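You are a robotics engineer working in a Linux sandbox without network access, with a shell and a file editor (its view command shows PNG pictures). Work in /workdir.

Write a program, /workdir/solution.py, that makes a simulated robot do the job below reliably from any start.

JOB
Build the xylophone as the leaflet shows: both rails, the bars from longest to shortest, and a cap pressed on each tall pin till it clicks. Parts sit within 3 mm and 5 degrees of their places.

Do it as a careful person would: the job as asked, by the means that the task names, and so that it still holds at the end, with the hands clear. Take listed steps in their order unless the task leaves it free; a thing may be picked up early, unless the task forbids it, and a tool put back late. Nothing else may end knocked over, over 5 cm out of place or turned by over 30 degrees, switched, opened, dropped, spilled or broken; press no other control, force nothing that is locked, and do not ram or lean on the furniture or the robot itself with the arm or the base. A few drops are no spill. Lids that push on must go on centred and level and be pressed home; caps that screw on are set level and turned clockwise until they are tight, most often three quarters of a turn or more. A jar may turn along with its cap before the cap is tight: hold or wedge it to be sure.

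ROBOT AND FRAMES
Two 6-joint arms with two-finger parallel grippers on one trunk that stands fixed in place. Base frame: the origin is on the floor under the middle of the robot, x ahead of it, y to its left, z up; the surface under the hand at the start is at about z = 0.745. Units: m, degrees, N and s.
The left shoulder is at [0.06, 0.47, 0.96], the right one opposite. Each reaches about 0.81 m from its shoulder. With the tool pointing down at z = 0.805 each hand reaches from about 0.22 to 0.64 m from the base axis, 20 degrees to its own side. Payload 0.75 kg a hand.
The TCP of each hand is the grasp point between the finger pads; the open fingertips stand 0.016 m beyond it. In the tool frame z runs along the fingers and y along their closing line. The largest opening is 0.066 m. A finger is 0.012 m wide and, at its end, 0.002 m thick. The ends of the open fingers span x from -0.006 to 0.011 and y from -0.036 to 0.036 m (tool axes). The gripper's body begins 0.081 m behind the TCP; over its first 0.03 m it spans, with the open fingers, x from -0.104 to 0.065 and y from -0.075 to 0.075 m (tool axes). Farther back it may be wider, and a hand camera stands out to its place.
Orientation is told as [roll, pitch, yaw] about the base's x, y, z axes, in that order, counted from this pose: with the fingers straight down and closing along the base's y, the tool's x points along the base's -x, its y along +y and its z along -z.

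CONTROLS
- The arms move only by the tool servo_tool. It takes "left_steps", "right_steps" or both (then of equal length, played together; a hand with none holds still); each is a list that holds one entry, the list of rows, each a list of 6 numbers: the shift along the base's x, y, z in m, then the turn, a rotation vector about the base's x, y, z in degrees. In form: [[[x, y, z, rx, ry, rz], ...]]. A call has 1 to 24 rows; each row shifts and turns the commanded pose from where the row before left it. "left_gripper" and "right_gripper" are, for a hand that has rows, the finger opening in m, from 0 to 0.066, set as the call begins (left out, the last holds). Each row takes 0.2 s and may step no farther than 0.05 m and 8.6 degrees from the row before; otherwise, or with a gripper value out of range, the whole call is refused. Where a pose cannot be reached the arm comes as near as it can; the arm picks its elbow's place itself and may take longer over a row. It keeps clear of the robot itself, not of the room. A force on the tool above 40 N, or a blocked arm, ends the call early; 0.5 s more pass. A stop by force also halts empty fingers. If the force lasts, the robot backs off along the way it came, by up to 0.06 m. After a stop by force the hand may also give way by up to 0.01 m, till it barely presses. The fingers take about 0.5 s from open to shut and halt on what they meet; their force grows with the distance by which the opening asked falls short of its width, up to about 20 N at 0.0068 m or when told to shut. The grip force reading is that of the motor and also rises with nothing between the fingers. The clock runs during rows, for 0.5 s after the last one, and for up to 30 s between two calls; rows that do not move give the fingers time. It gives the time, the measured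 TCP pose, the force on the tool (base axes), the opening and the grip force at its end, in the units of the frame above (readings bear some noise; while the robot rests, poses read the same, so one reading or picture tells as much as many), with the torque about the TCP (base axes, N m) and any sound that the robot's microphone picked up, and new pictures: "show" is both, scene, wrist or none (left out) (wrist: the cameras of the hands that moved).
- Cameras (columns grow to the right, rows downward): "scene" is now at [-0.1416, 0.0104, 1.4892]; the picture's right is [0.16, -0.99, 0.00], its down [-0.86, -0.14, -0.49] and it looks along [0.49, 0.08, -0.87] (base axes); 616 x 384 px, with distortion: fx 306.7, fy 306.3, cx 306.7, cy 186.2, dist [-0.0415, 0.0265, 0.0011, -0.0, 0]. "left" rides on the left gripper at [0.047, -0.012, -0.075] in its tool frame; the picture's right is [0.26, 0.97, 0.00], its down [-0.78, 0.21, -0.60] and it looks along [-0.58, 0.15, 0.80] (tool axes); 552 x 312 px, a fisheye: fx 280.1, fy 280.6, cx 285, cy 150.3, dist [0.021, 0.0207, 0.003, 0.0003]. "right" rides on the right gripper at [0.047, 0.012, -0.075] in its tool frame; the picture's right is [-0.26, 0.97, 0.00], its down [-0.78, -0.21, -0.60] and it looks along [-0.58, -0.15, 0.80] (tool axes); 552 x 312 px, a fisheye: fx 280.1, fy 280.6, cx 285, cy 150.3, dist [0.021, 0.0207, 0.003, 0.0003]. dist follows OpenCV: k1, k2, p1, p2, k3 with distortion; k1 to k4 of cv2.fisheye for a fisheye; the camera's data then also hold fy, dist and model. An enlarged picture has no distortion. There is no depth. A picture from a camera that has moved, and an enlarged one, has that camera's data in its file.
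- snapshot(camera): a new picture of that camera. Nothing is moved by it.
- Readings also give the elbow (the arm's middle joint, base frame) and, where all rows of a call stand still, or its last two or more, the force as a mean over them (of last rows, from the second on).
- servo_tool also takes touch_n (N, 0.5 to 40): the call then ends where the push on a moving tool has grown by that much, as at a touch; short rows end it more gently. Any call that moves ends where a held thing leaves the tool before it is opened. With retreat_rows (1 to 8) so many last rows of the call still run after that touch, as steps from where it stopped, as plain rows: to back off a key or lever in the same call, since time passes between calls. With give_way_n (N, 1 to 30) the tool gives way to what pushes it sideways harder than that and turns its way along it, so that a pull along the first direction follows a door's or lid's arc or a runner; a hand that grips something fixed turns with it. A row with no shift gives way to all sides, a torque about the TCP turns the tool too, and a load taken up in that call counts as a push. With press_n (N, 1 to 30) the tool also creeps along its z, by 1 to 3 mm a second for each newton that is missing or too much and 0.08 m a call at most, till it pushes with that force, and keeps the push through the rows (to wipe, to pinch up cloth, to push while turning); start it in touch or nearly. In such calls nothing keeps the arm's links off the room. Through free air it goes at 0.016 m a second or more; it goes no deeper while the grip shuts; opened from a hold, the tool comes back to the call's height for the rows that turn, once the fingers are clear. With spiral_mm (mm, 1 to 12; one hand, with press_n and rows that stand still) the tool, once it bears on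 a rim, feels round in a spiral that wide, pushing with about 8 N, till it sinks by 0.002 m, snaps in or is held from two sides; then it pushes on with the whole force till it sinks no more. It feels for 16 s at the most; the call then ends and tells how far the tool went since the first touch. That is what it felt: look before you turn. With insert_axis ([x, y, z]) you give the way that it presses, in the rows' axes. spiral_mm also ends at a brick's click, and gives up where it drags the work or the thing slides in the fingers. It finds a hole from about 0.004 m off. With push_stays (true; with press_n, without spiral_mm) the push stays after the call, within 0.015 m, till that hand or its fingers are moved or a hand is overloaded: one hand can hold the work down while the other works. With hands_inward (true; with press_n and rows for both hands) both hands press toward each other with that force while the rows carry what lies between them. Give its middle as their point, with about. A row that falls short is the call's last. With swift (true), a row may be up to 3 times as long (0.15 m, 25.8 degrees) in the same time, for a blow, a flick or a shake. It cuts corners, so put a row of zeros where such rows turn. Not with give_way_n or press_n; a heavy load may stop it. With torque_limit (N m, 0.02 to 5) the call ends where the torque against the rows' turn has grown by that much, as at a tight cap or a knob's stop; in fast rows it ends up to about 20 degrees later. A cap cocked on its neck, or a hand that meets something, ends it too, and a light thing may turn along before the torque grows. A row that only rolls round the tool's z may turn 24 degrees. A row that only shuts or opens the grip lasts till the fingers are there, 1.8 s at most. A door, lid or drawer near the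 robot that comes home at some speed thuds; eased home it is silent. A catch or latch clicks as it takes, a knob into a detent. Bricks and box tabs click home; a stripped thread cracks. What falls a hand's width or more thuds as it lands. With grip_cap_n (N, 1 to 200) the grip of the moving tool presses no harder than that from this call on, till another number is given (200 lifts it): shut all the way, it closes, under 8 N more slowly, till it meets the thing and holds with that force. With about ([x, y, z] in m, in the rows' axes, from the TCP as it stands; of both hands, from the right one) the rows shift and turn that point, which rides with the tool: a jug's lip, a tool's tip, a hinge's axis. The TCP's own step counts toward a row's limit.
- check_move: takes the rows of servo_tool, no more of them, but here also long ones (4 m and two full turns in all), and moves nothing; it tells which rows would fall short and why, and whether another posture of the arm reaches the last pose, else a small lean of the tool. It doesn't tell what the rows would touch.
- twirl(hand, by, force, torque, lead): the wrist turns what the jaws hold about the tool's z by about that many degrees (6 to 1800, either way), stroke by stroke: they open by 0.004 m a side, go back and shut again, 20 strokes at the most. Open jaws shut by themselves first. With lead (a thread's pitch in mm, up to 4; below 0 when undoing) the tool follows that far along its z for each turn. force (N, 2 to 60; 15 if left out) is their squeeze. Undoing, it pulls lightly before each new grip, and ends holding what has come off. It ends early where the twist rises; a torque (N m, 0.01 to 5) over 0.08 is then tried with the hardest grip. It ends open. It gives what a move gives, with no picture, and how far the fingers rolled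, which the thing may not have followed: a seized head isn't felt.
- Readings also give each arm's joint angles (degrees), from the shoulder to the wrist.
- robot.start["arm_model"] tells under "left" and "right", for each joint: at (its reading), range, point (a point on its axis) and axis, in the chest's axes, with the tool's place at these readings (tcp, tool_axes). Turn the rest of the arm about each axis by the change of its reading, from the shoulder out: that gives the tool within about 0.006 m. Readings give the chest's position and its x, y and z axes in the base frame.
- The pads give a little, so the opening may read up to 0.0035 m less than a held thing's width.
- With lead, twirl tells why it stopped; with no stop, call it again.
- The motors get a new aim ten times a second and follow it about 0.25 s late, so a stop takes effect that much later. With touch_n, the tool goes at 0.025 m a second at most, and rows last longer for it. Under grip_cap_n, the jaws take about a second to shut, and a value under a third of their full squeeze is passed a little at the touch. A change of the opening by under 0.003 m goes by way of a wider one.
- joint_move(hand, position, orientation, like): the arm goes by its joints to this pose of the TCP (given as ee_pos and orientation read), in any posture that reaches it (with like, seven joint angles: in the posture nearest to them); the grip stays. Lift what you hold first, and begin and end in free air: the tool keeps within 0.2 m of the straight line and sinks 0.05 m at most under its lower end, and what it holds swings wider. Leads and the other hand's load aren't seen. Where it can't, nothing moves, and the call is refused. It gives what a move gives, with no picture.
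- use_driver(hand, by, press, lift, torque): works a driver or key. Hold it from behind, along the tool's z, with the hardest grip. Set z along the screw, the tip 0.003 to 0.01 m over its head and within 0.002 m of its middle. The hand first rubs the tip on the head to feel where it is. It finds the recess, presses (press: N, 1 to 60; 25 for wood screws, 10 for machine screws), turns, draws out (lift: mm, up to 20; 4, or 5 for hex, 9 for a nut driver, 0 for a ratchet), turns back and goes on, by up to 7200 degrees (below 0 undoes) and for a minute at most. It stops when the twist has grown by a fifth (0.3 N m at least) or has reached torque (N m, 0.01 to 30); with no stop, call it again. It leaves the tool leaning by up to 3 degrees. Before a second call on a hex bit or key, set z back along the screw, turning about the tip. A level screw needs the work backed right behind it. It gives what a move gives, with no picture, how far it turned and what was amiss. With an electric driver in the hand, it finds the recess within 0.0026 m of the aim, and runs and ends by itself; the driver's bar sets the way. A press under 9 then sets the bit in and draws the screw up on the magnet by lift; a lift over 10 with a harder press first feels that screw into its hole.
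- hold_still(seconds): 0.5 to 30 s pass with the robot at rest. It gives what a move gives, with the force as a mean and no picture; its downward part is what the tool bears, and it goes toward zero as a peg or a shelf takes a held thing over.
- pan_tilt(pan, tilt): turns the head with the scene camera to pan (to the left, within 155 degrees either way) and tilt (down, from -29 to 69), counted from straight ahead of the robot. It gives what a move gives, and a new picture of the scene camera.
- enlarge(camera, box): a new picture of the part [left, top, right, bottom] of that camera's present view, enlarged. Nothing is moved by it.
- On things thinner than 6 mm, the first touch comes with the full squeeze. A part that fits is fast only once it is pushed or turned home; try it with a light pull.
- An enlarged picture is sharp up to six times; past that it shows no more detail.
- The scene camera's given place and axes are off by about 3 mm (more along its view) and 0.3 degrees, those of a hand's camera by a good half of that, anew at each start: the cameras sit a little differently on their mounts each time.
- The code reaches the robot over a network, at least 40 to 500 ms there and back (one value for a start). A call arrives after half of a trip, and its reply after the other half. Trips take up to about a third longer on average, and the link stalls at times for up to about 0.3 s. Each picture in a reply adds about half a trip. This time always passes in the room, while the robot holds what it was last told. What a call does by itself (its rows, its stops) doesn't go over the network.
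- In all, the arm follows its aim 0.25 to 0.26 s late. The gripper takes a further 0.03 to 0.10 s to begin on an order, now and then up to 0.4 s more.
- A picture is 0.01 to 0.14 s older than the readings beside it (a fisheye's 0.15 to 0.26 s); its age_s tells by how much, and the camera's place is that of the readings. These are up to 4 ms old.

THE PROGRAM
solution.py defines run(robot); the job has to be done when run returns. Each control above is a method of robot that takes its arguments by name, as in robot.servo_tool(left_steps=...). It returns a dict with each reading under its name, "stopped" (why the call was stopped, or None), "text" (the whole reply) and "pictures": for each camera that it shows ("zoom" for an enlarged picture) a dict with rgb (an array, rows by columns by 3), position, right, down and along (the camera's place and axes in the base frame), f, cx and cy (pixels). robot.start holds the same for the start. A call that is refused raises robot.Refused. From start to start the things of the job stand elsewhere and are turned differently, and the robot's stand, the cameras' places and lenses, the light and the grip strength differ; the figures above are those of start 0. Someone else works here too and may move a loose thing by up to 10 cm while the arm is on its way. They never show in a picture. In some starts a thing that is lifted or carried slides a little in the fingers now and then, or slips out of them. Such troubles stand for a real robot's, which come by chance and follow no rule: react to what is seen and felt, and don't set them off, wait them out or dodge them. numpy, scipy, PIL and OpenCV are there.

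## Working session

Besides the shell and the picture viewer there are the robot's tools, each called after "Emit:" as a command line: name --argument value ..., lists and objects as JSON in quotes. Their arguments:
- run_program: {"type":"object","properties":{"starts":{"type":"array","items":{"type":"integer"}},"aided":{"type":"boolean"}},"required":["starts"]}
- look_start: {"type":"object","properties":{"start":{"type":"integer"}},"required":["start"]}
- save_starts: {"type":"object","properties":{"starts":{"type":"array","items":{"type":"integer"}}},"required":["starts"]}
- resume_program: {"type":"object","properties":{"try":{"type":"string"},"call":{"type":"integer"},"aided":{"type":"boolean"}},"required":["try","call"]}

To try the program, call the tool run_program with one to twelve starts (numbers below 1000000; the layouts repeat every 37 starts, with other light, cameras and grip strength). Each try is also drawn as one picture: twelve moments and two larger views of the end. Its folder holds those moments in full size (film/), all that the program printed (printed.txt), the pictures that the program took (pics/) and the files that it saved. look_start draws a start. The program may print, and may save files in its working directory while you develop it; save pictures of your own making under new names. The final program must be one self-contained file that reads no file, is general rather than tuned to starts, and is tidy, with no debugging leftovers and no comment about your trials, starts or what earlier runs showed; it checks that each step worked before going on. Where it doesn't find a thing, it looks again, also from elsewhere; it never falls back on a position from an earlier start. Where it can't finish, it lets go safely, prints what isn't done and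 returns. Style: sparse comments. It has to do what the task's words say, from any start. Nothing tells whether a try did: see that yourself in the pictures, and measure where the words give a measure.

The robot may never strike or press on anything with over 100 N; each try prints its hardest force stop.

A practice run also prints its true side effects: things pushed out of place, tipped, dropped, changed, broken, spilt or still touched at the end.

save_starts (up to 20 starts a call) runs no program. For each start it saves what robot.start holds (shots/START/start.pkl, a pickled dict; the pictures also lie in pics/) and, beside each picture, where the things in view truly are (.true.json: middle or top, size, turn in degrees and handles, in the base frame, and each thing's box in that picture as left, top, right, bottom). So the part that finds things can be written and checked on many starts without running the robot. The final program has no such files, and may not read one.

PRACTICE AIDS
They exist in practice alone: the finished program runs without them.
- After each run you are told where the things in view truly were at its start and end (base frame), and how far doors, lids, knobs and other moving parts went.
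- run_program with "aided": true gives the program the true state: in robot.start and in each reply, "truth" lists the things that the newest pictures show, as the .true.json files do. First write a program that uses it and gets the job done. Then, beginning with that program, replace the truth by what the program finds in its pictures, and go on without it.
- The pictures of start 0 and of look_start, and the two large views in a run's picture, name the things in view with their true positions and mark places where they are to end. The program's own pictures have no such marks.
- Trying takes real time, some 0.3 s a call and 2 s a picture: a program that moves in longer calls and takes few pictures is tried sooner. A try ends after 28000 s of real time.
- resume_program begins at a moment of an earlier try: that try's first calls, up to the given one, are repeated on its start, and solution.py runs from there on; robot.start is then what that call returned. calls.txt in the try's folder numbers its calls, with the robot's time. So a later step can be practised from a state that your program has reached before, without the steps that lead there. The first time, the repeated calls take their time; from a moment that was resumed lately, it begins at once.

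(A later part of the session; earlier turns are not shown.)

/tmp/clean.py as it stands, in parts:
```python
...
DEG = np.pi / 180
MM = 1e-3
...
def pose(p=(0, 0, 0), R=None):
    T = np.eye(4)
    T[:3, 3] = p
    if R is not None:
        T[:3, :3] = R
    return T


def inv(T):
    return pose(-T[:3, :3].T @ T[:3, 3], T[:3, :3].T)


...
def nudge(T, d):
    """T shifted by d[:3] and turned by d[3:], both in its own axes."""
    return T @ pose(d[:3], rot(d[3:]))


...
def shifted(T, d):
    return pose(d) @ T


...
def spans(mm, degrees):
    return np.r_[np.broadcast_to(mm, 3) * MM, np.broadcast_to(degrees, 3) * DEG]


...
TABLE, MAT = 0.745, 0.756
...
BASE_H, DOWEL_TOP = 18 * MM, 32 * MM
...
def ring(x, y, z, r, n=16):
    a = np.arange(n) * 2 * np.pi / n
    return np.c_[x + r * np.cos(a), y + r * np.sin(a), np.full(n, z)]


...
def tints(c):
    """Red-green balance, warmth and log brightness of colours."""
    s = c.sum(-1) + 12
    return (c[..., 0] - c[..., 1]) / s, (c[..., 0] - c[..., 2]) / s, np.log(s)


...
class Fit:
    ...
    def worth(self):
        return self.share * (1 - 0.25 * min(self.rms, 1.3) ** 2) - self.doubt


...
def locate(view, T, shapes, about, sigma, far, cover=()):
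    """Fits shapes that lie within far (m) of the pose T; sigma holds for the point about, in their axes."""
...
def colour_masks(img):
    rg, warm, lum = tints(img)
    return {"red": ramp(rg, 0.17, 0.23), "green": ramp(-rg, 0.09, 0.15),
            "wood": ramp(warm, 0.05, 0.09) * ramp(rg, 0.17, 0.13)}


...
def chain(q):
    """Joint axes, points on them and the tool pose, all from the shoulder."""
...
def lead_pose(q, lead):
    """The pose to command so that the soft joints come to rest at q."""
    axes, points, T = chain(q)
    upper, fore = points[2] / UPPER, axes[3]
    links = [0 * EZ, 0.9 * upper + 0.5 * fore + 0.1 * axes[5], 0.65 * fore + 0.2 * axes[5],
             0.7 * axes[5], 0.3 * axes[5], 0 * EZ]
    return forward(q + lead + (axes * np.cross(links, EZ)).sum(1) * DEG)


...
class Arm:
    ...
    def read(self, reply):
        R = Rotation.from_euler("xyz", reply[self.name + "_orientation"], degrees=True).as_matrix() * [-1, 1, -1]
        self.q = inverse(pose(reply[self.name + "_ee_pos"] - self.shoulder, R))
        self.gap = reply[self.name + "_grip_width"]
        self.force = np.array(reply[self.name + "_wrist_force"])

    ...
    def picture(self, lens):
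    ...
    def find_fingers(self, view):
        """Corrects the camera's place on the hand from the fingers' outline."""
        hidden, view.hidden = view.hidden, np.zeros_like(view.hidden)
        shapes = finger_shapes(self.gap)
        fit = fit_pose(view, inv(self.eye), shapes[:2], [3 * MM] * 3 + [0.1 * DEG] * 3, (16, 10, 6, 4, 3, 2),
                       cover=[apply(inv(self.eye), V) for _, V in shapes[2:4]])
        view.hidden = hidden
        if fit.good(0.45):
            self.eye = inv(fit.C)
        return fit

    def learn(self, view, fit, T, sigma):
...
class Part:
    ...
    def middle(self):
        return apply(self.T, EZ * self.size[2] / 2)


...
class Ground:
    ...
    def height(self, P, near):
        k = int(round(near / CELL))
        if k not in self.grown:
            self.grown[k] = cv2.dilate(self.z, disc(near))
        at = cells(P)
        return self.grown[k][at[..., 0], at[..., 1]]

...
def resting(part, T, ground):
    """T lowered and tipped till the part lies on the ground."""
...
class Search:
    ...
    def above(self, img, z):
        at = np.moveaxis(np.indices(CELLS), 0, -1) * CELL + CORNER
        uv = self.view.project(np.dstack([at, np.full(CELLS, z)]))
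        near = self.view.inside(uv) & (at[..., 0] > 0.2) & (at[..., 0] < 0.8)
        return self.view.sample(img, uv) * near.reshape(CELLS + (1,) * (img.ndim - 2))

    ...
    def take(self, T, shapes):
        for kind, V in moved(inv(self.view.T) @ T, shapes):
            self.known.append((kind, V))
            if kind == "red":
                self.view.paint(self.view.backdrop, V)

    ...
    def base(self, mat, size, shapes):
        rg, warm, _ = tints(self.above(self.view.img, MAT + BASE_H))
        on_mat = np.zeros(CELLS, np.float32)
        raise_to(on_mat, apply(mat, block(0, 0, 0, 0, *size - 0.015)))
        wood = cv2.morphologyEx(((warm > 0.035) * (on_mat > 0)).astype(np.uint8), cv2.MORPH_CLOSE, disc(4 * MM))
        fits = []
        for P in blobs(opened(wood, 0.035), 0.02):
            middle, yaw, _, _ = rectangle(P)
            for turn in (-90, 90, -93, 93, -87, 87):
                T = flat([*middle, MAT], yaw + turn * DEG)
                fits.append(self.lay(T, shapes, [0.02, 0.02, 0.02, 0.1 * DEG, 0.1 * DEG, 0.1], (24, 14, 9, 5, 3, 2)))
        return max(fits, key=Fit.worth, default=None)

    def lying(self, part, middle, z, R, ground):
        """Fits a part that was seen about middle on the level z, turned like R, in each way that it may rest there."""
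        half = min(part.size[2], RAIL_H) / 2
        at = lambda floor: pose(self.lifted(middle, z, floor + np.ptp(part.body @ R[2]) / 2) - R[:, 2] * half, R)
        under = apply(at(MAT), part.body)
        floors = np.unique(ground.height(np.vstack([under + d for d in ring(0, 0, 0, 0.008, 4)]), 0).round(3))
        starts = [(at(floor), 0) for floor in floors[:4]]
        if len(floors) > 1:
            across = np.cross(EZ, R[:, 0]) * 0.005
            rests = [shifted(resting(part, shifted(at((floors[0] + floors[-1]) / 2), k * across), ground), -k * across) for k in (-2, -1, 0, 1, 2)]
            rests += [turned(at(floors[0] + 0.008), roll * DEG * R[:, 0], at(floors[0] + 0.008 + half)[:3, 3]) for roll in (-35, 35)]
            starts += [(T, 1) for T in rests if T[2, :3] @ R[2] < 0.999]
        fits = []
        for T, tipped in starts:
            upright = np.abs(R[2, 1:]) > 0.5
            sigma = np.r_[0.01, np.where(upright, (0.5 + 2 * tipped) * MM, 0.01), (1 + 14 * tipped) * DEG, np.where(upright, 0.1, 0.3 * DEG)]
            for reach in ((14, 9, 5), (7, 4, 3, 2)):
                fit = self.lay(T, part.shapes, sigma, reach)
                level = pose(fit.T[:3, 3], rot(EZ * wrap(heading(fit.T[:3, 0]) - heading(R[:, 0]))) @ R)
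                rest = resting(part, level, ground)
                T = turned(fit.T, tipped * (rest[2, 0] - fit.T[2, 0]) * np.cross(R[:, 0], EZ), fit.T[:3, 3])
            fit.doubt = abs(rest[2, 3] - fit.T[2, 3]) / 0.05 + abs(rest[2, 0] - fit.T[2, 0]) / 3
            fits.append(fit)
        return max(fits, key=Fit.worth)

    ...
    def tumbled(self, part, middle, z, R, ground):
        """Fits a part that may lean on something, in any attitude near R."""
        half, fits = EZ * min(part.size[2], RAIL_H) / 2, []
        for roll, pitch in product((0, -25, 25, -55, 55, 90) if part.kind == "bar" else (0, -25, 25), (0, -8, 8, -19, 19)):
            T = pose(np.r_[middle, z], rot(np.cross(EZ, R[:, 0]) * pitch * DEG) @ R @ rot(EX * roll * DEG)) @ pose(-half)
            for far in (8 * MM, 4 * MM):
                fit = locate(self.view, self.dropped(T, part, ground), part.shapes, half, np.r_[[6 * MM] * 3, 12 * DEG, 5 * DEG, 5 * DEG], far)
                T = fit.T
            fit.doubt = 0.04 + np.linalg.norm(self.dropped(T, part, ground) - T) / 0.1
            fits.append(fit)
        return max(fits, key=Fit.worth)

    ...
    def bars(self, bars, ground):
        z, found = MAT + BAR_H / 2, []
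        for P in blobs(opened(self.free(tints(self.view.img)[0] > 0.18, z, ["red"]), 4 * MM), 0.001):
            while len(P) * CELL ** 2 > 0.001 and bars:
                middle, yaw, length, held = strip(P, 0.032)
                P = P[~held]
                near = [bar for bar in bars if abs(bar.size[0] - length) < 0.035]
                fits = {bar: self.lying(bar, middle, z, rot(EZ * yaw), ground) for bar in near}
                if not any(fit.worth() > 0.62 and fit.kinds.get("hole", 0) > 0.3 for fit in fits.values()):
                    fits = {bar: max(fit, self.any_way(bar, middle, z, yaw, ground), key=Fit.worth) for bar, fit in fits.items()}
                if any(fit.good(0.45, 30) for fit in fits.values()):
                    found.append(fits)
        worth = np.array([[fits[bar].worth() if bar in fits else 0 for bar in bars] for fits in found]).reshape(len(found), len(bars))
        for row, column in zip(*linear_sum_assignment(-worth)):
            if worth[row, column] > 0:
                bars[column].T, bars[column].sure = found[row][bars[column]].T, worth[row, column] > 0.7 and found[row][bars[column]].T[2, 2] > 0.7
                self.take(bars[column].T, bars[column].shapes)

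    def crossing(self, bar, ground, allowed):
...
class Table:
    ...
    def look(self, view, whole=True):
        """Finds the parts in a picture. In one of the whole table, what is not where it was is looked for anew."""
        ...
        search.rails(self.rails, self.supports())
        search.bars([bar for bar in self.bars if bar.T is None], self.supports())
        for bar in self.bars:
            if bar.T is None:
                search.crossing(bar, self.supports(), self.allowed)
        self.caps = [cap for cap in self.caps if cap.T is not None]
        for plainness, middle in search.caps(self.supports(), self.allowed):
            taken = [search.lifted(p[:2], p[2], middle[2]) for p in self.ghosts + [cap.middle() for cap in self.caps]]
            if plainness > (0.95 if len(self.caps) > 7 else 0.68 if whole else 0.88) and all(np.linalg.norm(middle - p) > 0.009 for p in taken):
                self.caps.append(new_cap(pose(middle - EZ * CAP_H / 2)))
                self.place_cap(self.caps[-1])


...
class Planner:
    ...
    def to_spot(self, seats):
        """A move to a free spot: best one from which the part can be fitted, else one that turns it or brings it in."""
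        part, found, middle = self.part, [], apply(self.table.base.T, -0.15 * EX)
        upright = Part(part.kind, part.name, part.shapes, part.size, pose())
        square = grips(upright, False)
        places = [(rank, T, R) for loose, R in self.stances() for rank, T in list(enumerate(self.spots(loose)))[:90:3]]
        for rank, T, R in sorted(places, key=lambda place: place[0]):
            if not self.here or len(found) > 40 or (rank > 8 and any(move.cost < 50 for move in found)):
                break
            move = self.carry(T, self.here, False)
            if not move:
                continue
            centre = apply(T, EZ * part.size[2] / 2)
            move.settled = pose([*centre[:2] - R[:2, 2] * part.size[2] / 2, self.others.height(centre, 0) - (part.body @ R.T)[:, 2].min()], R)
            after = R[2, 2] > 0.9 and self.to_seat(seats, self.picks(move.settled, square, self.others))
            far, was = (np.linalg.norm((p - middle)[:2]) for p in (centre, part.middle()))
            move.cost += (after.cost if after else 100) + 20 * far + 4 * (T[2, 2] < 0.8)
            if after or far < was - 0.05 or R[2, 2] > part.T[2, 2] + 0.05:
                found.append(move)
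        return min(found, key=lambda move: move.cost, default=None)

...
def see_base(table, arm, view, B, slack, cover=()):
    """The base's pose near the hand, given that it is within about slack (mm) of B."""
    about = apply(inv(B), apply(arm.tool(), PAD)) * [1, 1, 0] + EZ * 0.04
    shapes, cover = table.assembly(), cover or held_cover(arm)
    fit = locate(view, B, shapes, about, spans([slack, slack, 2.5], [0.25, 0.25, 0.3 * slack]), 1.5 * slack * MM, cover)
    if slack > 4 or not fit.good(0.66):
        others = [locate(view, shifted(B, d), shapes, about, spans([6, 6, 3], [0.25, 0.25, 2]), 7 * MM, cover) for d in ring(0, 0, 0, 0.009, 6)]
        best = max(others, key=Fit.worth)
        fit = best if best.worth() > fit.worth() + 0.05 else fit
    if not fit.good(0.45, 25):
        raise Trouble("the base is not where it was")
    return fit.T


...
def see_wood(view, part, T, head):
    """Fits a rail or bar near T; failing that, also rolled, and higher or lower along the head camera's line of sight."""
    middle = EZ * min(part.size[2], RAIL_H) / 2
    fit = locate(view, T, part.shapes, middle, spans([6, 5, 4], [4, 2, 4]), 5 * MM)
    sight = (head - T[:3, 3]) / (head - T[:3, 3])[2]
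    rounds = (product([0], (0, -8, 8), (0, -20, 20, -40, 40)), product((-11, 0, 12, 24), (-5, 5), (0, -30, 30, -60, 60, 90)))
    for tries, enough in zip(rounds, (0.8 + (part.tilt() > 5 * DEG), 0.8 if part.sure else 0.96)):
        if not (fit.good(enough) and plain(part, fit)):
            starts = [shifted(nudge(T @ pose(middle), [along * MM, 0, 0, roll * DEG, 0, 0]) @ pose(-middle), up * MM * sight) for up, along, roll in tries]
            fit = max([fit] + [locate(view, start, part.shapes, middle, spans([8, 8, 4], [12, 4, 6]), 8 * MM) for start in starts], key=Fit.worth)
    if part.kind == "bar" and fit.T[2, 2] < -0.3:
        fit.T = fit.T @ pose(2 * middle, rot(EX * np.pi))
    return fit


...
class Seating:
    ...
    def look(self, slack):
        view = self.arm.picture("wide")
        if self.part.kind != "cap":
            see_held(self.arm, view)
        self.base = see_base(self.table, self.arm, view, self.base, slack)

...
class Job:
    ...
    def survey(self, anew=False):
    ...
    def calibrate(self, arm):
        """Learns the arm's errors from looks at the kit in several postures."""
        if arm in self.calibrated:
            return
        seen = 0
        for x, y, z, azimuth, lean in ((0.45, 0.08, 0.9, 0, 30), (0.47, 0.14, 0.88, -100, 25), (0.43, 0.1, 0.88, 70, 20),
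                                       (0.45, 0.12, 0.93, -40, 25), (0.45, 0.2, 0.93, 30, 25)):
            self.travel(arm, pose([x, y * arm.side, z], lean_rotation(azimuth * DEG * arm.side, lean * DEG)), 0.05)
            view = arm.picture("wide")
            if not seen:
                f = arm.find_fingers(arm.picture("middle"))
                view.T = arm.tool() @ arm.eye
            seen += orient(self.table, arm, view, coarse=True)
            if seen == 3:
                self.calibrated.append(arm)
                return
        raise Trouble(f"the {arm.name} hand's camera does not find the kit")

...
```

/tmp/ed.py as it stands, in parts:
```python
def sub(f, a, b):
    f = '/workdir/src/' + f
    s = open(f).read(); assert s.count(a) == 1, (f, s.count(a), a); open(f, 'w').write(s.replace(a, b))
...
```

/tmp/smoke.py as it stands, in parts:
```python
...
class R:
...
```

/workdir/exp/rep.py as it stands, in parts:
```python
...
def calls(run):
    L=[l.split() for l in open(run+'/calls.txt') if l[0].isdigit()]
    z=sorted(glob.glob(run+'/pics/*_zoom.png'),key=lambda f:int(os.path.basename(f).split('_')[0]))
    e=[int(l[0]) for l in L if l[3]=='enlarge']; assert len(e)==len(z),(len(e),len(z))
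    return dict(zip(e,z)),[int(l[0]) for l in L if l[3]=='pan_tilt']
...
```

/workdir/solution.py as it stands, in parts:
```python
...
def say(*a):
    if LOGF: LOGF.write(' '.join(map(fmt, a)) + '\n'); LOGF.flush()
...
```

```bash
cd /workdir; python3 - <<'E'
exec(open('/workdir/exp/ed.py').read())
sub('c_vision.py','''    rg, warm, lum = tints(img)
    return {"red"''','''    rg, warm, _ = tints(img)
    return {"red"''')
sub('f_survey.py','rg, warm, _ = tints(self.above(self.view.img, MAT + BASE_H))','warm = tints(self.above(self.view.img, MAT + BASE_H))[1]')
sub('d_arm.py','''    axes, points, T = chain(q)
    upper''','''    axes, points, _ = chain(q)
    upper''')
sub('h_job.py','''                f = arm.find_fingers(arm.picture("middle"))
                say("fingers", f.share, f.count, arm.eye[:3, 3] / MM)  #DBG
''','''                arm.find_fingers(arm.picture("middle"))
                say("fingers", arm.eye[:3, 3] / MM)  #DBG
''')
sub('d_arm.py','''            self.eye = inv(fit.C)
        return fit
''','''            self.eye = inv(fit.C)
''')
sub('f_survey.py','''            rests = [shifted(resting(part, shifted(at((floors[0] + floors[-1]) / 2), k * across), ground), -k * across) for k in (-2, -1, 0, 1, 2)]
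''','''            rests = [shifted(resting(part, shifted(at((floors[0] + floors[-1]) / 2), k * across), ground), -k * across)
                     for k in (-2, -1, 0, 1, 2)]
''')
sub('f_survey.py','''            sigma = np.r_[0.01, np.where(upright, (0.5 + 2 * tipped) * MM, 0.01), (1 + 14 * tipped) * DEG, np.where(upright, 0.1, 0.3 * DEG)]
''','''            sigma = np.r_[0.01, np.where(upright, (0.5 + 2 * tipped) * MM, 0.01),
                          (1 + 14 * tipped) * DEG, np.where(upright, 0.1, 0.3 * DEG)]
''')
sub('f_survey.py','np.r_[[6 * MM] * 3, 12 * DEG, 5 * DEG, 5 * DEG], far)','spans(6, [12, 5, 5]), far)')
sub('f_survey.py','''                bars[column].T, bars[column].sure = found[row][bars[column]].T, worth[row, column] > 0.7 and found[row][bars[column]].T[2, 2] > 0.7
                self.take(bars[column].T, bars[column].shapes)
''','''                bar = bars[column]
                bar.T = found[row][bar].T
                bar.sure = worth[row, column] > 0.7 and bar.T[2, 2] > 0.7
                self.take(bar.T, bar.shapes)
''')
sub('f_survey.py','''            if plainness > (0.95 if len(self.caps) > 7 else 0.68 if whole else 0.88) and all(''','''            enough = 0.95 if len(self.caps) > 7 else 0.68 if whole else 0.88
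            if plainness > enough and all(''')
sub('g_plan.py','''            move.settled = pose([*centre[:2] - R[:2, 2] * part.size[2] / 2, self.others.height(centre, 0) - (part.body @ R.T)[:, 2].min()], R)
''','''            level = self.others.height(centre, 0) - (part.body @ R.T)[:, 2].min()
            move.settled = pose([*centre[:2] - R[:2, 2] * part.size[2] / 2, level], R)
''')
sub('h_job.py','''        others = [locate(view, shifted(B, d), shapes, about, spans([6, 6, 3], [0.25, 0.25, 2]), 7 * MM, cover) for d in ring(0, 0, 0, 0.009, 6)]
''','''        others = [locate(view, shifted(B, d), shapes, about, spans([6, 6, 3], [0.25, 0.25, 2]), 7 * MM, cover)
                  for d in ring(0, 0, 0, 0.009, 6)]
''')
sub('h_job.py','''            starts = [shifted(nudge(T @ pose(middle), [along * MM, 0, 0, roll * DEG, 0, 0]) @ pose(-middle), up * MM * sight) for up, along, roll in tries]
            fit = max([fit] + [locate(view, start, part.shapes, middle, spans([8, 8, 4], [12, 4, 6]), 8 * MM) for start in starts], key=Fit.worth)
''','''            starts = [shifted(nudge(T @ pose(middle), [along * MM, 0, 0, roll * DEG, 0, 0]) @ pose(-middle), up * MM * sight)
                      for up, along, roll in tries]
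            fits = [locate(view, start, part.shapes, middle, spans([8, 8, 4], [12, 4, 6]), 8 * MM) for start in starts]
            fit = max([fit] + fits, key=Fit.worth)
''')
E
./mk.sh final; cp solution.py /tmp/clean.py; python3 /tmp/lint.py /tmp/clean.py; ./mk.sh; timeout 300 python3 /tmp/smoke.py | tail -3; timeout 280 python3 exp/sv2.py 3 7 11 16 2>&1 | tail; python3 - <<'E'
exec(open('/workdir/exp/rep.py').read())
r='/workdir/runs/038_start192'; P,pt=calls(r); tb,v=survey(r,pt[0]); tb.look(v); print([ (c.middle()*1000).round() for c in tb.caps])
E
```

```text
2148 solution.py
undefined []
longest line 139 over 140: 0
2285 solution.py
ok
3 caps 8 t 0.7 23.3 fifth [2.7 -2.1 -0.0] t0/0
7 caps 8 t 1.3 31.1 base [-5.2 0.0 0.6] t0/0 | seventh [2.7 -0.1 0.0] t0/0 | shortest [0.4 1.2 3.6] t34/35
11 caps 8 t 1.1 21.4 base [9.0 0.9 0.6] t0/0
16 caps 8 t 0.8 22.9 
[array([ 485., -451.,  752.]), array([300., 438., 752.]), array([ 494., -372.,  763.]), array([ 397., -394.,  763.]), array([630.,  63., 763.]), array([322., -45., 763.]), array([315., -94., 763.]), array([286., 328., 752.])]
```

Emit:
run_program --starts '[20,21,22,23,24,25,26,192,189,223,225,233]'

```text
start 20: the program ran to its end; ended at 1374 s after 722 calls; force stops 0; side effects: none; picture: runs/039_start20/film.png
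truly, at the start (base frame, m): xylophone base middle [0.537, 0.068, 0.772], turned -90.0 degrees; walnut pin rail middle [0.367, 0.068, 0.776], turned -90.0 degrees; maple pin rail middle [0.42, 0.068, 0.771], turned -90.0 degrees; longest padauk bar middle [0.631, 0.436, 0.762], turned -94.0 degrees; second padauk bar middle [0.484, 0.364, 0.762], turned -90.0 degrees; third padauk bar middle [0.541, 0.36, 0.762], turned -90.0 degrees; fourth padauk bar middle [0.426, 0.43, 0.762], turned -97.0 degrees; fifth padauk bar middle [0.308, -0.261, 0.762], turned 107.0 degrees; sixth padauk bar middle [0.475, -0.334, 0.762], turned 24.0 degrees; seventh padauk bar middle [0.642, -0.266, 0.762], turned 36.0 degrees; shortest padauk bar middle [0.513, -0.197, 0.762], turned -103.0 degrees; pin cap middle [0.269, 0.091, 0.752], turned -91.0 degrees; pin cap middle [0.286, 0.34, 0.752], turned -2.0 degrees; pin cap middle [0.347, 0.496, 0.752], turned 131.0 degrees; pin cap middle [0.328, 0.382, 0.763], turned -112.0 degrees; pin cap middle [0.635, -0.044, 0.763], turned 106.0 degrees
truly, at the end (base frame, m): xylophone base middle [0.535, 0.068, 0.772], turned -90.0 degrees; walnut pin rail middle [0.494, 0.068, 0.794], turned -87.0 degrees; maple pin rail middle [0.576, 0.067, 0.789], turned -93.0 degrees; longest padauk bar middle [0.535, 0.215, 0.8], turned 180.0 degrees; second padauk bar middle [0.535, 0.173, 0.8], turned 0.0 degrees; third padauk bar middle [0.535, 0.131, 0.8], turned -1.0 degrees; fourth padauk bar middle [0.535, 0.089, 0.8], turned 179.0 degrees; fifth padauk bar middle [0.534, 0.048, 0.8], turned -1.0 degrees; sixth padauk bar middle [0.535, 0.005, 0.8], turned -180.0 degrees; seventh padauk bar middle [0.535, -0.037, 0.8], turned -1.0 degrees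; shortest padauk bar middle [0.535, -0.078, 0.8], turned 179.0 degrees; pin cap middle [0.491, 0.131, 0.813], turned -140.0 degrees; pin cap middle [0.495, 0.047, 0.813], turned -123.0 degrees; pin cap middle [0.487, 0.215, 0.813], turned -149.0 degrees; pin cap middle [0.489, 0.173, 0.813], turned -42.0 degrees; pin cap middle [0.493, 0.089, 0.813], turned 114.0 degrees
Looking again: a cap is not where it was
Looking again: a cap does not click onto its pin
The xylophone is built.

start 21: the program ran to its end; ended at 1158 s after 643 calls; force stops 0; side effects: none; picture: runs/039_start21/film.png
truly, at the start (base frame, m): xylophone base middle [0.535, -0.02, 0.772], turned -90.0 degrees; walnut pin rail middle [0.365, -0.02, 0.776], turned -90.0 degrees; maple pin rail middle [0.418, -0.02, 0.771], turned -90.0 degrees; longest padauk bar middle [0.595, 0.28, 0.762], turned -90.0 degrees; second padauk bar middle [0.44, 0.341, 0.762], turned 60.0 degrees; third padauk bar middle [0.538, 0.273, 0.762], turned -90.0 degrees; fourth padauk bar middle [0.308, 0.174, 0.762], turned -80.0 degrees; fifth padauk bar middle [0.614, -0.367, 0.762], turned -107.0 degrees; sixth padauk bar middle [0.442, -0.455, 0.751], turned -177.0 degrees; seventh padauk bar middle [0.674, -0.264, 0.758], turned 180.0 degrees; shortest padauk bar middle [0.336, -0.324, 0.762], turned 100.0 degrees; pin cap middle [0.459, 0.2, 0.763], turned 60.0 degrees; pin cap middle [0.301, 0.299, 0.763], turned 54.0 degrees; pin cap middle [0.325, 0.335, 0.763], turned -121.0 degrees; pin cap middle [0.654, 0.366, 0.752], turned -89.0 degrees; pin cap middle [0.387, -0.29, 0.763], turned -151.0 degrees
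truly, at the end (base frame, m): xylophone base middle [0.533, -0.021, 0.772], turned -90.0 degrees; walnut pin rail middle [0.491, -0.02, 0.794], turned -88.0 degrees; maple pin rail middle [0.574, -0.021, 0.789], turned -93.0 degrees; longest padauk bar middle [0.533, 0.126, 0.8], turned 0.0 degrees; second padauk bar middle [0.533, 0.084, 0.8], turned 180.0 degrees; third padauk bar middle [0.533, 0.042, 0.8], turned 0.0 degrees; fourth padauk bar middle [0.532, 0.0, 0.8], turned 180.0 degrees; fifth padauk bar middle [0.532, -0.041, 0.8], turned 180.0 degrees; sixth padauk bar middle [0.532, -0.083, 0.8], turned -1.0 degrees; seventh padauk bar middle [0.531, -0.126, 0.8], turned 180.0 degrees; shortest padauk bar middle [0.531, -0.167, 0.8], turned 0.0 degrees; pin cap middle [0.485, 0.127, 0.813], turned 50.0 degrees; pin cap middle [0.486, 0.085, 0.813], turned 43.0 degrees; pin cap middle [0.488, 0.043, 0.813], turned -124.0 degrees; pin cap middle [0.49, 0.001, 0.813], turned -16.0 degrees; pin cap middle [0.495, -0.125, 0.813], turned 155.0 degrees
Looking again: the part slipped out of the fingers
Looking again: a cap is not where it was
The xylophone is built.

start 22: the program ran to its end; ended at 1620 s after 761 calls; force stops 0; side effects: none; picture: runs/039_start22/film.png
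truly, at the start (base frame, m): xylophone base middle [0.585, 0.08, 0.772], turned -90.0 degrees; walnut pin rail middle [0.38, 0.025, 0.776], turned -92.0 degrees; maple pin rail middle [0.468, 0.08, 0.771], turned -90.0 degrees; longest padauk bar middle [0.679, 0.463, 0.762], turned 67.0 degrees; second padauk bar middle [0.531, 0.376, 0.762], turned -90.0 degrees; third padauk bar middle [0.588, 0.373, 0.762], turned -90.0 degrees; fourth padauk bar middle [0.474, 0.369, 0.762], turned -90.0 degrees; fifth padauk bar middle [0.615, -0.269, 0.762], turned -106.0 degrees; sixth padauk bar middle [0.4, -0.239, 0.762], turned 179.0 degrees; seventh padauk bar middle [0.687, -0.131, 0.762], turned 90.0 degrees; shortest padauk bar middle [0.531, -0.194, 0.762], turned -90.0 degrees; pin cap middle [0.415, 0.09, 0.763], turned -109.0 degrees; pin cap middle [0.488, 0.472, 0.763], turned -99.0 degrees; pin cap middle [0.458, 0.494, 0.752], turned -134.0 degrees; pin cap middle [0.371, -0.349, 0.752], turned 79.0 degrees; pin cap middle [0.428, -0.306, 0.763], turned 142.0 degrees
truly, at the end (base frame, m): xylophone base middle [0.52, 0.09, 0.772], turned -72.0 degrees; walnut pin rail middle [0.48, 0.077, 0.794], turned -69.0 degrees; maple pin rail middle [0.56, 0.102, 0.789], turned -75.0 degrees; longest padauk bar middle [0.475, 0.229, 0.8], turned 18.0 degrees; second padauk bar middle [0.488, 0.189, 0.8], turned 17.0 degrees; third padauk bar middle [0.5, 0.149, 0.8], turned 17.0 degrees; fourth padauk bar middle [0.513, 0.109, 0.8], turned 18.0 degrees; fifth padauk bar middle [0.526, 0.07, 0.8], turned -162.0 degrees; sixth padauk bar middle [0.539, 0.03, 0.8], turned 17.0 degrees; seventh padauk bar middle [0.551, -0.01, 0.8], turned 18.0 degrees; shortest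 padauk bar middle [0.564, -0.05, 0.8], turned -163.0 degrees; pin cap middle [0.429, 0.215, 0.813], turned 88.0 degrees; pin cap middle [0.473, 0.097, 0.813], turned 99.0 degrees; pin cap middle [0.444, 0.176, 0.813], turned -179.0 degrees; pin cap middle [0.458, 0.136, 0.813], turned -69.0 degrees; pin cap middle [0.503, 0.018, 0.813], turned 89.0 degrees
Looking again: the arm does not hold the maple rail over its seat
Looking again: the fingers are stopped on their way down
Looking again: the maple rail is not seen in its seat
Looking again: bar 2 is not where it was
Looking again: bar 2 is not where it was
Looking again: bar 2 is not where it was
The xylophone is built.

start 23: the program ran to its end; ended at 868 s after 582 calls; force stops 0; side effects: none; picture: runs/039_start23/film.png
truly, at the start (base frame, m): xylophone base middle [0.535, -0.02, 0.772], turned -90.0 degrees; walnut pin rail middle [0.365, -0.02, 0.776], turned -90.0 degrees; maple pin rail middle [0.418, -0.02, 0.771], turned -90.0 degrees; longest padauk bar middle [0.61, 0.33, 0.762], turned 93.0 degrees; second padauk bar middle [0.481, 0.276, 0.762], turned -90.0 degrees; third padauk bar middle [0.538, 0.273, 0.762], turned -90.0 degrees; fourth padauk bar middle [0.424, 0.269, 0.762], turned -90.0 degrees; fifth padauk bar middle [0.308, -0.28, 0.762], turned -92.0 degrees; sixth padauk bar middle [0.424, -0.302, 0.762], turned -90.0 degrees; seventh padauk bar middle [0.625, -0.331, 0.762], turned 95.0 degrees; shortest padauk bar middle [0.461, -0.453, 0.751], turned -3.0 degrees; pin cap middle [0.33, 0.071, 0.763], turned 110.0 degrees; pin cap middle [0.379, 0.168, 0.763], turned -132.0 degrees; pin cap middle [0.463, 0.401, 0.752], turned 179.0 degrees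; pin cap middle [0.347, 0.172, 0.763], turned 164.0 degrees; pin cap middle [0.636, -0.153, 0.763], turned -142.0 degrees
truly, at the end (base frame, m): xylophone base middle [0.532, -0.021, 0.772], turned -91.0 degrees; walnut pin rail middle [0.49, -0.02, 0.794], turned -88.0 degrees; maple pin rail middle [0.574, -0.022, 0.789], turned -94.0 degrees; longest padauk bar middle [0.533, 0.126, 0.8], turned 179.0 degrees; second padauk bar middle [0.533, 0.084, 0.8], turned 180.0 degrees; third padauk bar middle [0.532, 0.042, 0.8], turned 179.0 degrees; fourth padauk bar middle [0.532, 0.001, 0.8], turned -1.0 degrees; fifth padauk bar middle [0.531, -0.041, 0.8], turned 179.0 degrees; sixth padauk bar middle [0.531, -0.083, 0.8], turned 180.0 degrees; seventh padauk bar middle [0.53, -0.125, 0.8], turned -1.0 degrees; shortest padauk bar middle [0.53, -0.167, 0.8], turned 178.0 degrees; pin cap middle [0.485, 0.127, 0.813], turned 50.0 degrees; pin cap middle [0.49, 0.001, 0.813], turned -132.0 degrees; pin cap middle [0.487, 0.085, 0.813], turned 101.0 degrees; pin cap middle [0.488, 0.043, 0.813], turned 114.0 degrees; pin cap middle [0.491, -0.041, 0.813], turned 138.0 degrees
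The xylophone is built.

start 24: the program ran to its end; ended at 1055 s after 661 calls; force stops 0; side effects: none; picture: runs/039_start24/film.png
truly, at the start (base frame, m): xylophone base middle [0.535, -0.02, 0.772], turned -90.0 degrees; walnut pin rail middle [0.365, -0.02, 0.776], turned -90.0 degrees; maple pin rail middle [0.302, -0.095, 0.771], turned -95.0 degrees; longest padauk bar middle [0.613, 0.361, 0.762], turned 103.0 degrees; second padauk bar middle [0.481, 0.276, 0.762], turned -90.0 degrees; third padauk bar middle [0.373, 0.409, 0.751], turned 179.0 degrees; fourth padauk bar middle [0.424, 0.269, 0.762], turned -90.0 degrees; fifth padauk bar middle [0.538, -0.305, 0.762], turned -90.0 degrees; sixth padauk bar middle [0.424, -0.302, 0.762], turned -90.0 degrees; seventh padauk bar middle [0.595, -0.298, 0.762], turned -90.0 degrees; shortest padauk bar middle [0.357, -0.428, 0.76], turned -21.0 degrees; pin cap middle [0.409, -0.034, 0.763], turned -31.0 degrees; pin cap middle [0.334, 0.165, 0.763], turned -54.0 degrees; pin cap middle [0.525, 0.272, 0.763], turned 171.0 degrees; pin cap middle [0.287, -0.288, 0.752], turned -96.0 degrees; pin cap middle [0.603, -0.386, 0.763], turned 40.0 degrees
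truly, at the end (base frame, m): xylophone base middle [0.535, -0.02, 0.772], turned -90.0 degrees; walnut pin rail middle [0.493, -0.019, 0.794], turned -87.0 degrees; maple pin rail middle [0.577, -0.019, 0.789], turned -93.0 degrees; longest padauk bar middle [0.535, 0.128, 0.8], turned -179.0 degrees; second padauk bar middle [0.535, 0.086, 0.8], turned 180.0 degrees; third padauk bar middle [0.535, 0.043, 0.8], turned 0.0 degrees; fourth padauk bar middle [0.535, 0.001, 0.8], turned 0.0 degrees; fifth padauk bar middle [0.535, -0.04, 0.8], turned -180.0 degrees; sixth padauk bar middle [0.535, -0.082, 0.8], turned 0.0 degrees; seventh padauk bar middle [0.535, -0.124, 0.8], turned -180.0 degrees; shortest padauk bar middle [0.535, -0.166, 0.8], turned -180.0 degrees; pin cap middle [0.501, -0.166, 0.813], turned -61.0 degrees; pin cap middle [0.492, 0.002, 0.813], turned -114.0 degrees; pin cap middle [0.488, 0.086, 0.813], turned 172.0 degrees; pin cap middle [0.49, 0.044, 0.813], turned 161.0 degrees; pin cap middle [0.647, -0.128, 0.752], turned -28.0 degrees
Looking again: bar 5 is not where it was
Looking again: the next part is not found or not in reach
Looking again: the next part is not found or not in reach
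Looking again: the next part is not found or not in reach
Looking again: the next part is not found or not in reach
Looking again: the next part is not found or not in reach
Not fitted: 1 of the caps

start 25: the program ran to its end; ended at 1107 s after 632 calls; force stops 0; side effects: none; picture: runs/039_start25/film.png
truly, at the start (base frame, m): xylophone base middle [0.535, 0.13, 0.772], turned -90.0 degrees; walnut pin rail middle [0.373, 0.115, 0.776], turned 94.0 degrees; maple pin rail middle [0.418, 0.13, 0.771], turned -90.0 degrees; longest padauk bar middle [0.595, 0.43, 0.762], turned -90.0 degrees; second padauk bar middle [0.481, 0.426, 0.762], turned -90.0 degrees; third padauk bar middle [0.546, 0.463, 0.762], turned -83.0 degrees; fourth padauk bar middle [0.361, 0.455, 0.762], turned -179.0 degrees; fifth padauk bar middle [0.538, -0.155, 0.762], turned -90.0 degrees; sixth padauk bar middle [0.385, -0.134, 0.762], turned -13.0 degrees; seventh padauk bar middle [0.627, -0.155, 0.762], turned -85.0 degrees; shortest padauk bar middle [0.303, -0.011, 0.762], turned -92.0 degrees; pin cap middle [0.322, 0.228, 0.763], turned -99.0 degrees; pin cap middle [0.291, 0.226, 0.752], turned -82.0 degrees; pin cap middle [0.32, 0.17, 0.763], turned -132.0 degrees; pin cap middle [0.291, 0.394, 0.752], turned -165.0 degrees; pin cap middle [0.479, -0.187, 0.763], turned 78.0 degrees
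truly, at the end (base frame, m): xylophone base middle [0.534, 0.13, 0.772], turned -90.0 degrees; walnut pin rail middle [0.493, 0.131, 0.794], turned 93.0 degrees; maple pin rail middle [0.576, 0.131, 0.789], turned -93.0 degrees; longest padauk bar middle [0.534, 0.277, 0.8], turned 0.0 degrees; second padauk bar middle [0.534, 0.235, 0.8], turned 0.0 degrees; third padauk bar middle [0.534, 0.194, 0.8], turned 0.0 degrees; fourth padauk bar middle [0.535, 0.152, 0.8], turned 0.0 degrees; fifth padauk bar middle [0.535, 0.109, 0.8], turned -180.0 degrees; sixth padauk bar middle [0.535, 0.068, 0.8], turned -180.0 degrees; seventh padauk bar middle [0.535, 0.025, 0.8], turned -180.0 degrees; shortest padauk bar middle [0.535, -0.017, 0.8], turned 180.0 degrees; pin cap middle [0.49, 0.194, 0.813], turned -160.0 degrees; pin cap middle [0.492, 0.152, 0.813], turned 70.0 degrees; pin cap middle [0.494, 0.11, 0.813], turned 167.0 degrees; pin cap middle [0.487, 0.236, 0.813], turned -15.0 degrees; pin cap middle [0.496, 0.068, 0.813], turned 117.0 degrees
The xylophone is built.

start 26: the program ran to its end; ended at 1078 s after 647 calls; force stops 0; side effects: none; picture: runs/039_start26/film.png
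truly, at the start (base frame, m): xylophone base middle [0.535, -0.02, 0.772], turned -90.0 degrees; walnut pin rail middle [0.365, -0.065, 0.776], turned -97.0 degrees; maple pin rail middle [0.435, -0.007, 0.771], turned 88.0 degrees; longest padauk bar middle [0.595, 0.28, 0.762], turned -90.0 degrees; second padauk bar middle [0.315, 0.265, 0.762], turned -83.0 degrees; third padauk bar middle [0.538, 0.273, 0.762], turned -90.0 degrees; fourth padauk bar middle [0.437, 0.303, 0.762], turned -150.0 degrees; fifth padauk bar middle [0.574, -0.362, 0.762], turned 163.0 degrees; sixth padauk bar middle [0.424, -0.302, 0.762], turned -90.0 degrees; seventh padauk bar middle [0.695, -0.293, 0.757], turned -178.0 degrees; shortest padauk bar middle [0.352, -0.446, 0.751], turned -10.0 degrees; pin cap middle [0.493, 0.2, 0.763], turned -26.0 degrees; pin cap middle [0.305, 0.068, 0.763], turned 17.0 degrees; pin cap middle [0.292, 0.107, 0.752], turned -82.0 degrees; pin cap middle [0.361, 0.165, 0.763], turned -80.0 degrees; pin cap middle [0.485, -0.289, 0.763], turned -133.0 degrees
truly, at the end (base frame, m): xylophone base middle [0.534, -0.021, 0.772], turned -90.0 degrees; walnut pin rail middle [0.493, -0.022, 0.794], turned -87.0 degrees; maple pin rail middle [0.576, -0.021, 0.789], turned 87.0 degrees; longest padauk bar middle [0.534, 0.125, 0.8], turned 0.0 degrees; second padauk bar middle [0.534, 0.083, 0.8], turned 180.0 degrees; third padauk bar middle [0.534, 0.041, 0.8], turned 0.0 degrees; fourth padauk bar middle [0.534, -0.001, 0.8], turned 180.0 degrees; fifth padauk bar middle [0.534, -0.043, 0.8], turned -180.0 degrees; sixth padauk bar middle [0.534, -0.084, 0.8], turned -180.0 degrees; seventh padauk bar middle [0.534, -0.127, 0.8], turned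 -179.0 degrees; shortest padauk bar middle [0.534, -0.168, 0.8], turned -179.0 degrees; pin cap middle [0.487, 0.083, 0.813], turned -3.0 degrees; pin cap middle [0.485, 0.125, 0.813], turned -12.0 degrees; pin cap middle [0.492, -0.001, 0.813], turned 30.0 degrees; pin cap middle [0.49, 0.041, 0.813], turned -109.0 degrees; pin cap middle [0.496, -0.085, 0.813], turned 177.0 degrees
Looking again: the base is not in sight
Looking again: the base is not in sight
Looking again: the part slipped out of the fingers
Looking again: the part slipped out of the fingers
The xylophone is built.

start 192: the program ran to its end; ended at 1153 s after 649 calls; force stops 0; side effects: none; picture: runs/039_start192/film.png
truly, at the start (base frame, m): xylophone base middle [0.531, 0.005, 0.772], turned -89.0 degrees; walnut pin rail middle [0.361, 0.001, 0.776], turned -89.0 degrees; maple pin rail middle [0.414, 0.002, 0.771], turned -89.0 degrees; longest padauk bar middle [0.56, 0.252, 0.762], turned 4.0 degrees; second padauk bar middle [0.489, 0.381, 0.762], turned -75.0 degrees; third padauk bar middle [0.355, 0.404, 0.762], turned -100.0 degrees; fourth padauk bar middle [0.413, 0.291, 0.762], turned -89.0 degrees; fifth padauk bar middle [0.535, -0.336, 0.762], turned -91.0 degrees; sixth padauk bar middle [0.426, -0.28, 0.762], turned -89.0 degrees; seventh padauk bar middle [0.597, -0.272, 0.762], turned -89.0 degrees; shortest padauk bar middle [0.294, -0.314, 0.757], turned -89.0 degrees; pin cap middle [0.625, 0.074, 0.763], turned -36.0 degrees; pin cap middle [0.314, -0.036, 0.763], turned 32.0 degrees; pin cap middle [0.29, 0.449, 0.752], turned -42.0 degrees; pin cap middle [0.278, 0.34, 0.752], turned -21.0 degrees; pin cap middle [0.484, -0.361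, 0.763], turned -96.0 degrees
truly, at the end (base frame, m): xylophone base middle [0.531, 0.004, 0.772], turned -89.0 degrees; walnut pin rail middle [0.489, 0.004, 0.794], turned -86.0 degrees; maple pin rail middle [0.572, 0.006, 0.789], turned -92.0 degrees; longest padauk bar middle [0.527, 0.151, 0.8], turned 1.0 degrees; second padauk bar middle [0.528, 0.109, 0.8], turned -179.0 degrees; third padauk bar middle [0.529, 0.067, 0.8], turned -179.0 degrees; fourth padauk bar middle [0.53, 0.025, 0.8], turned -179.0 degrees; fifth padauk bar middle [0.531, -0.017, 0.8], turned -179.0 degrees; sixth padauk bar middle [0.532, -0.058, 0.8], turned -179.0 degrees; seventh padauk bar middle [0.533, -0.1, 0.8], turned -179.0 degrees; shortest padauk bar middle [0.534, -0.142, 0.8], turned 1.0 degrees; pin cap middle [0.481, 0.109, 0.813], turned -173.0 degrees; pin cap middle [0.484, 0.067, 0.813], turned 164.0 degrees; pin cap middle [0.487, 0.025, 0.813], turned 151.0 degrees; pin cap middle [0.478, 0.151, 0.813], turned 161.0 degrees; pin cap middle [0.493, -0.059, 0.813], turned -144.0 degrees
The xylophone is built.

start 189: the program ran to its end; ended at 1056 s after 617 calls; force stops 0; side effects: none; picture: runs/039_start189/film.png
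truly, at the start (base frame, m): xylophone base middle [0.535, -0.02, 0.772], turned -90.0 degrees; walnut pin rail middle [0.365, -0.02, 0.776], turned -90.0 degrees; maple pin rail middle [0.418, -0.02, 0.771], turned -90.0 degrees; longest padauk bar middle [0.62, 0.303, 0.762], turned 103.0 degrees; second padauk bar middle [0.481, 0.276, 0.762], turned -90.0 degrees; third padauk bar middle [0.538, 0.273, 0.762], turned -90.0 degrees; fourth padauk bar middle [0.424, 0.269, 0.762], turned -90.0 degrees; fifth padauk bar middle [0.69, -0.306, 0.757], turned -41.0 degrees; sixth padauk bar middle [0.491, -0.306, 0.762], turned -27.0 degrees; seventh padauk bar middle [0.595, -0.298, 0.762], turned -90.0 degrees; shortest padauk bar middle [0.348, -0.369, 0.762], turned -130.0 degrees; pin cap middle [0.311, -0.046, 0.763], turned -18.0 degrees; pin cap middle [0.515, 0.388, 0.752], turned -69.0 degrees; pin cap middle [0.323, 0.328, 0.763], turned -92.0 degrees; pin cap middle [0.445, 0.402, 0.752], turned 80.0 degrees; pin cap middle [0.292, 0.041, 0.752], turned -92.0 degrees
truly, at the end (base frame, m): xylophone base middle [0.535, -0.02, 0.772], turned -90.0 degrees; walnut pin rail middle [0.493, -0.019, 0.794], turned -87.0 degrees; maple pin rail middle [0.577, -0.02, 0.789], turned -93.0 degrees; longest padauk bar middle [0.535, 0.126, 0.8], turned 179.0 degrees; second padauk bar middle [0.535, 0.085, 0.8], turned 0.0 degrees; third padauk bar middle [0.535, 0.043, 0.8], turned 0.0 degrees; fourth padauk bar middle [0.535, 0.001, 0.8], turned 0.0 degrees; fifth padauk bar middle [0.535, -0.041, 0.8], turned 0.0 degrees; sixth padauk bar middle [0.535, -0.083, 0.8], turned 0.0 degrees; seventh padauk bar middle [0.535, -0.125, 0.8], turned 180.0 degrees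; shortest padauk bar middle [0.535, -0.167, 0.8], turned -1.0 degrees; pin cap middle [0.494, -0.04, 0.813], turned 72.0 degrees; pin cap middle [0.488, 0.086, 0.813], turned 15.0 degrees; pin cap middle [0.49, 0.044, 0.813], turned -151.0 degrees; pin cap middle [0.486, 0.128, 0.813], turned 18.0 degrees; pin cap middle [0.492, 0.002, 0.813], turned -24.0 degrees
The xylophone is built.

start 223: the program ran to its end; ended at 1101 s after 722 calls; force stops 0; side effects: none; picture: runs/039_start223/film.png
truly, at the start (base frame, m): xylophone base middle [0.585, 0.13, 0.772], turned -90.0 degrees; walnut pin rail middle [0.419, 0.101, 0.776], turned -86.0 degrees; maple pin rail middle [0.324, 0.131, 0.754], turned -89.0 degrees; longest padauk bar middle [0.665, 0.426, 0.762], turned 77.0 degrees; second padauk bar middle [0.531, 0.426, 0.762], turned -90.0 degrees; third padauk bar middle [0.588, 0.423, 0.762], turned -90.0 degrees; fourth padauk bar middle [0.44, 0.542, 0.76], turned 122.0 degrees; fifth padauk bar middle [0.599, -0.173, 0.762], turned 97.0 degrees; sixth padauk bar middle [0.474, -0.152, 0.762], turned -90.0 degrees; seventh padauk bar middle [0.652, -0.169, 0.762], turned -94.0 degrees; shortest padauk bar middle [0.531, -0.144, 0.762], turned -90.0 degrees; pin cap middle [0.718, 0.224, 0.752], turned 91.0 degrees; pin cap middle [0.433, 0.309, 0.763], turned 11.0 degrees; pin cap middle [0.367, 0.529, 0.763], turned 28.0 degrees; pin cap middle [0.527, 0.549, 0.752], turned 84.0 degrees; pin cap middle [0.515, -0.291, 0.752], turned 47.0 degrees
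truly, at the end (base frame, m): xylophone base middle [0.583, 0.13, 0.772], turned -90.0 degrees; walnut pin rail middle [0.542, 0.131, 0.794], turned -88.0 degrees; maple pin rail middle [0.625, 0.13, 0.789], turned -93.0 degrees; longest padauk bar middle [0.584, 0.277, 0.8], turned 179.0 degrees; second padauk bar middle [0.584, 0.234, 0.8], turned -1.0 degrees; third padauk bar middle [0.584, 0.193, 0.8], turned 179.0 degrees; fourth padauk bar middle [0.583, 0.151, 0.8], turned -1.0 degrees; fifth padauk bar middle [0.583, 0.109, 0.8], turned -1.0 degrees; sixth padauk bar middle [0.583, 0.068, 0.8], turned -1.0 degrees; seventh padauk bar middle [0.582, 0.025, 0.8], turned 180.0 degrees; shortest padauk bar middle [0.582, -0.016, 0.8], turned 179.0 degrees; pin cap middle [0.543, 0.11, 0.813], turned -111.0 degrees; pin cap middle [0.541, 0.152, 0.813], turned -11.0 degrees; pin cap middle [0.539, 0.194, 0.813], turned -23.0 degrees; pin cap middle [0.538, 0.236, 0.813], turned 6.0 degrees; pin cap middle [0.548, -0.016, 0.813], turned 157.0 degrees
Looking again: bar 8 is not where it was
The xylophone is built.

start 225: the program ran to its end; ended at 1204 s after 632 calls; force stops 0; side effects: none; picture: runs/039_start225/film.png
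truly, at the start (base frame, m): xylophone base middle [0.592, 0.022, 0.772], turned -91.0 degrees; walnut pin rail middle [0.422, 0.025, 0.776], turned -91.0 degrees; maple pin rail middle [0.475, 0.024, 0.771], turned -91.0 degrees; longest padauk bar middle [0.378, 0.38, 0.762], turned -109.0 degrees; second padauk bar middle [0.543, 0.32, 0.762], turned -91.0 degrees; third padauk bar middle [0.598, 0.363, 0.762], turned 88.0 degrees; fourth padauk bar middle [0.485, 0.313, 0.762], turned -91.0 degrees; fifth padauk bar middle [0.376, -0.354, 0.762], turned 104.0 degrees; sixth padauk bar middle [0.585, -0.388, 0.759], turned -11.0 degrees; seventh padauk bar middle [0.717, -0.258, 0.759], turned 17.0 degrees; shortest padauk bar middle [0.523, -0.271, 0.762], turned 118.0 degrees; pin cap middle [0.339, -0.045, 0.752], turned 1.0 degrees; pin cap middle [0.506, 0.414, 0.763], turned 164.0 degrees; pin cap middle [0.376, 0.112, 0.763], turned 21.0 degrees; pin cap middle [0.445, -0.256, 0.763], turned 97.0 degrees; pin cap middle [0.465, -0.37, 0.763], turned -59.0 degrees
truly, at the end (base frame, m): xylophone base middle [0.571, 0.028, 0.772], turned -85.0 degrees; walnut pin rail middle [0.529, 0.025, 0.794], turned -82.0 degrees; maple pin rail middle [0.612, 0.031, 0.789], turned -88.0 degrees; longest padauk bar middle [0.558, 0.175, 0.8], turned 4.0 degrees; second padauk bar middle [0.562, 0.133, 0.8], turned 4.0 degrees; third padauk bar middle [0.565, 0.091, 0.8], turned -176.0 degrees; fourth padauk bar middle [0.569, 0.049, 0.8], turned 3.0 degrees; fifth padauk bar middle [0.573, 0.008, 0.8], turned 5.0 degrees; sixth padauk bar middle [0.576, -0.034, 0.8], turned 5.0 degrees; seventh padauk bar middle [0.58, -0.076, 0.8], turned 4.0 degrees; shortest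 padauk bar middle [0.583, -0.119, 0.8], turned 4.0 degrees; pin cap middle [0.527, 0.046, 0.813], turned 26.0 degrees; pin cap middle [0.51, 0.171, 0.813], turned 129.0 degrees; pin cap middle [0.515, 0.129, 0.813], turned 64.0 degrees; pin cap middle [0.521, 0.088, 0.813], turned -45.0 degrees; pin cap middle [0.543, -0.079, 0.813], turned 31.0 degrees
Looking again: the walnut rail is not seen in its seat
The xylophone is built.

start 233: the program ran to its end; ended at 1004 s after 634 calls; force stops 0; side effects: none; picture: runs/039_start233/film.png
truly, at the start (base frame, m): xylophone base middle [0.555, -0.026, 0.772], turned -96.0 degrees; walnut pin rail middle [0.365, -0.02, 0.776], turned -90.0 degrees; maple pin rail middle [0.418, -0.02, 0.771], turned -90.0 degrees; longest padauk bar middle [0.292, 0.228, 0.758], turned 90.0 degrees; second padauk bar middle [0.481, 0.276, 0.762], turned -90.0 degrees; third padauk bar middle [0.551, 0.308, 0.762], turned 87.0 degrees; fourth padauk bar middle [0.357, 0.261, 0.762], turned 89.0 degrees; fifth padauk bar middle [0.538, -0.305, 0.762], turned -90.0 degrees; sixth padauk bar middle [0.457, -0.445, 0.751], turned -3.0 degrees; seventh padauk bar middle [0.584, -0.335, 0.762], turned -84.0 degrees; shortest padauk bar middle [0.426, -0.264, 0.762], turned 92.0 degrees; pin cap middle [0.306, -0.013, 0.763], turned -41.0 degrees; pin cap middle [0.479, 0.429, 0.752], turned -148.0 degrees; pin cap middle [0.382, 0.377, 0.763], turned -14.0 degrees; pin cap middle [0.611, 0.292, 0.763], turned -105.0 degrees; pin cap middle [0.336, -0.314, 0.763], turned -83.0 degrees
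truly, at the end (base frame, m): xylophone base middle [0.551, -0.028, 0.772], turned -97.0 degrees; walnut pin rail middle [0.51, -0.023, 0.794], turned -94.0 degrees; maple pin rail middle [0.592, -0.033, 0.789], turned -100.0 degrees; longest padauk bar middle [0.569, 0.118, 0.8], turned 173.0 degrees; second padauk bar middle [0.564, 0.076, 0.8], turned -7.0 degrees; third padauk bar middle [0.559, 0.035, 0.8], turned 173.0 degrees; fourth padauk bar middle [0.554, -0.007, 0.8], turned -7.0 degrees; fifth padauk bar middle [0.549, -0.049, 0.8], turned 172.0 degrees; sixth padauk bar middle [0.544, -0.09, 0.8], turned 173.0 degrees; seventh padauk bar middle [0.539, -0.132, 0.8], turned 173.0 degrees; shortest padauk bar middle [0.534, -0.174, 0.8], turned -6.0 degrees; pin cap middle [0.512, -0.002, 0.813], turned 162.0 degrees; pin cap middle [0.518, 0.082, 0.813], turned -134.0 degrees; pin cap middle [0.515, 0.04, 0.813], turned -81.0 degrees; pin cap middle [0.521, 0.124, 0.813], turned -109.0 degrees; pin cap middle [0.503, -0.128, 0.813], turned -71.0 degrees
Looking again: the part slipped out of the fingers
Looking again: bar 1 is not seen in the fingers
The xylophone is built.
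```

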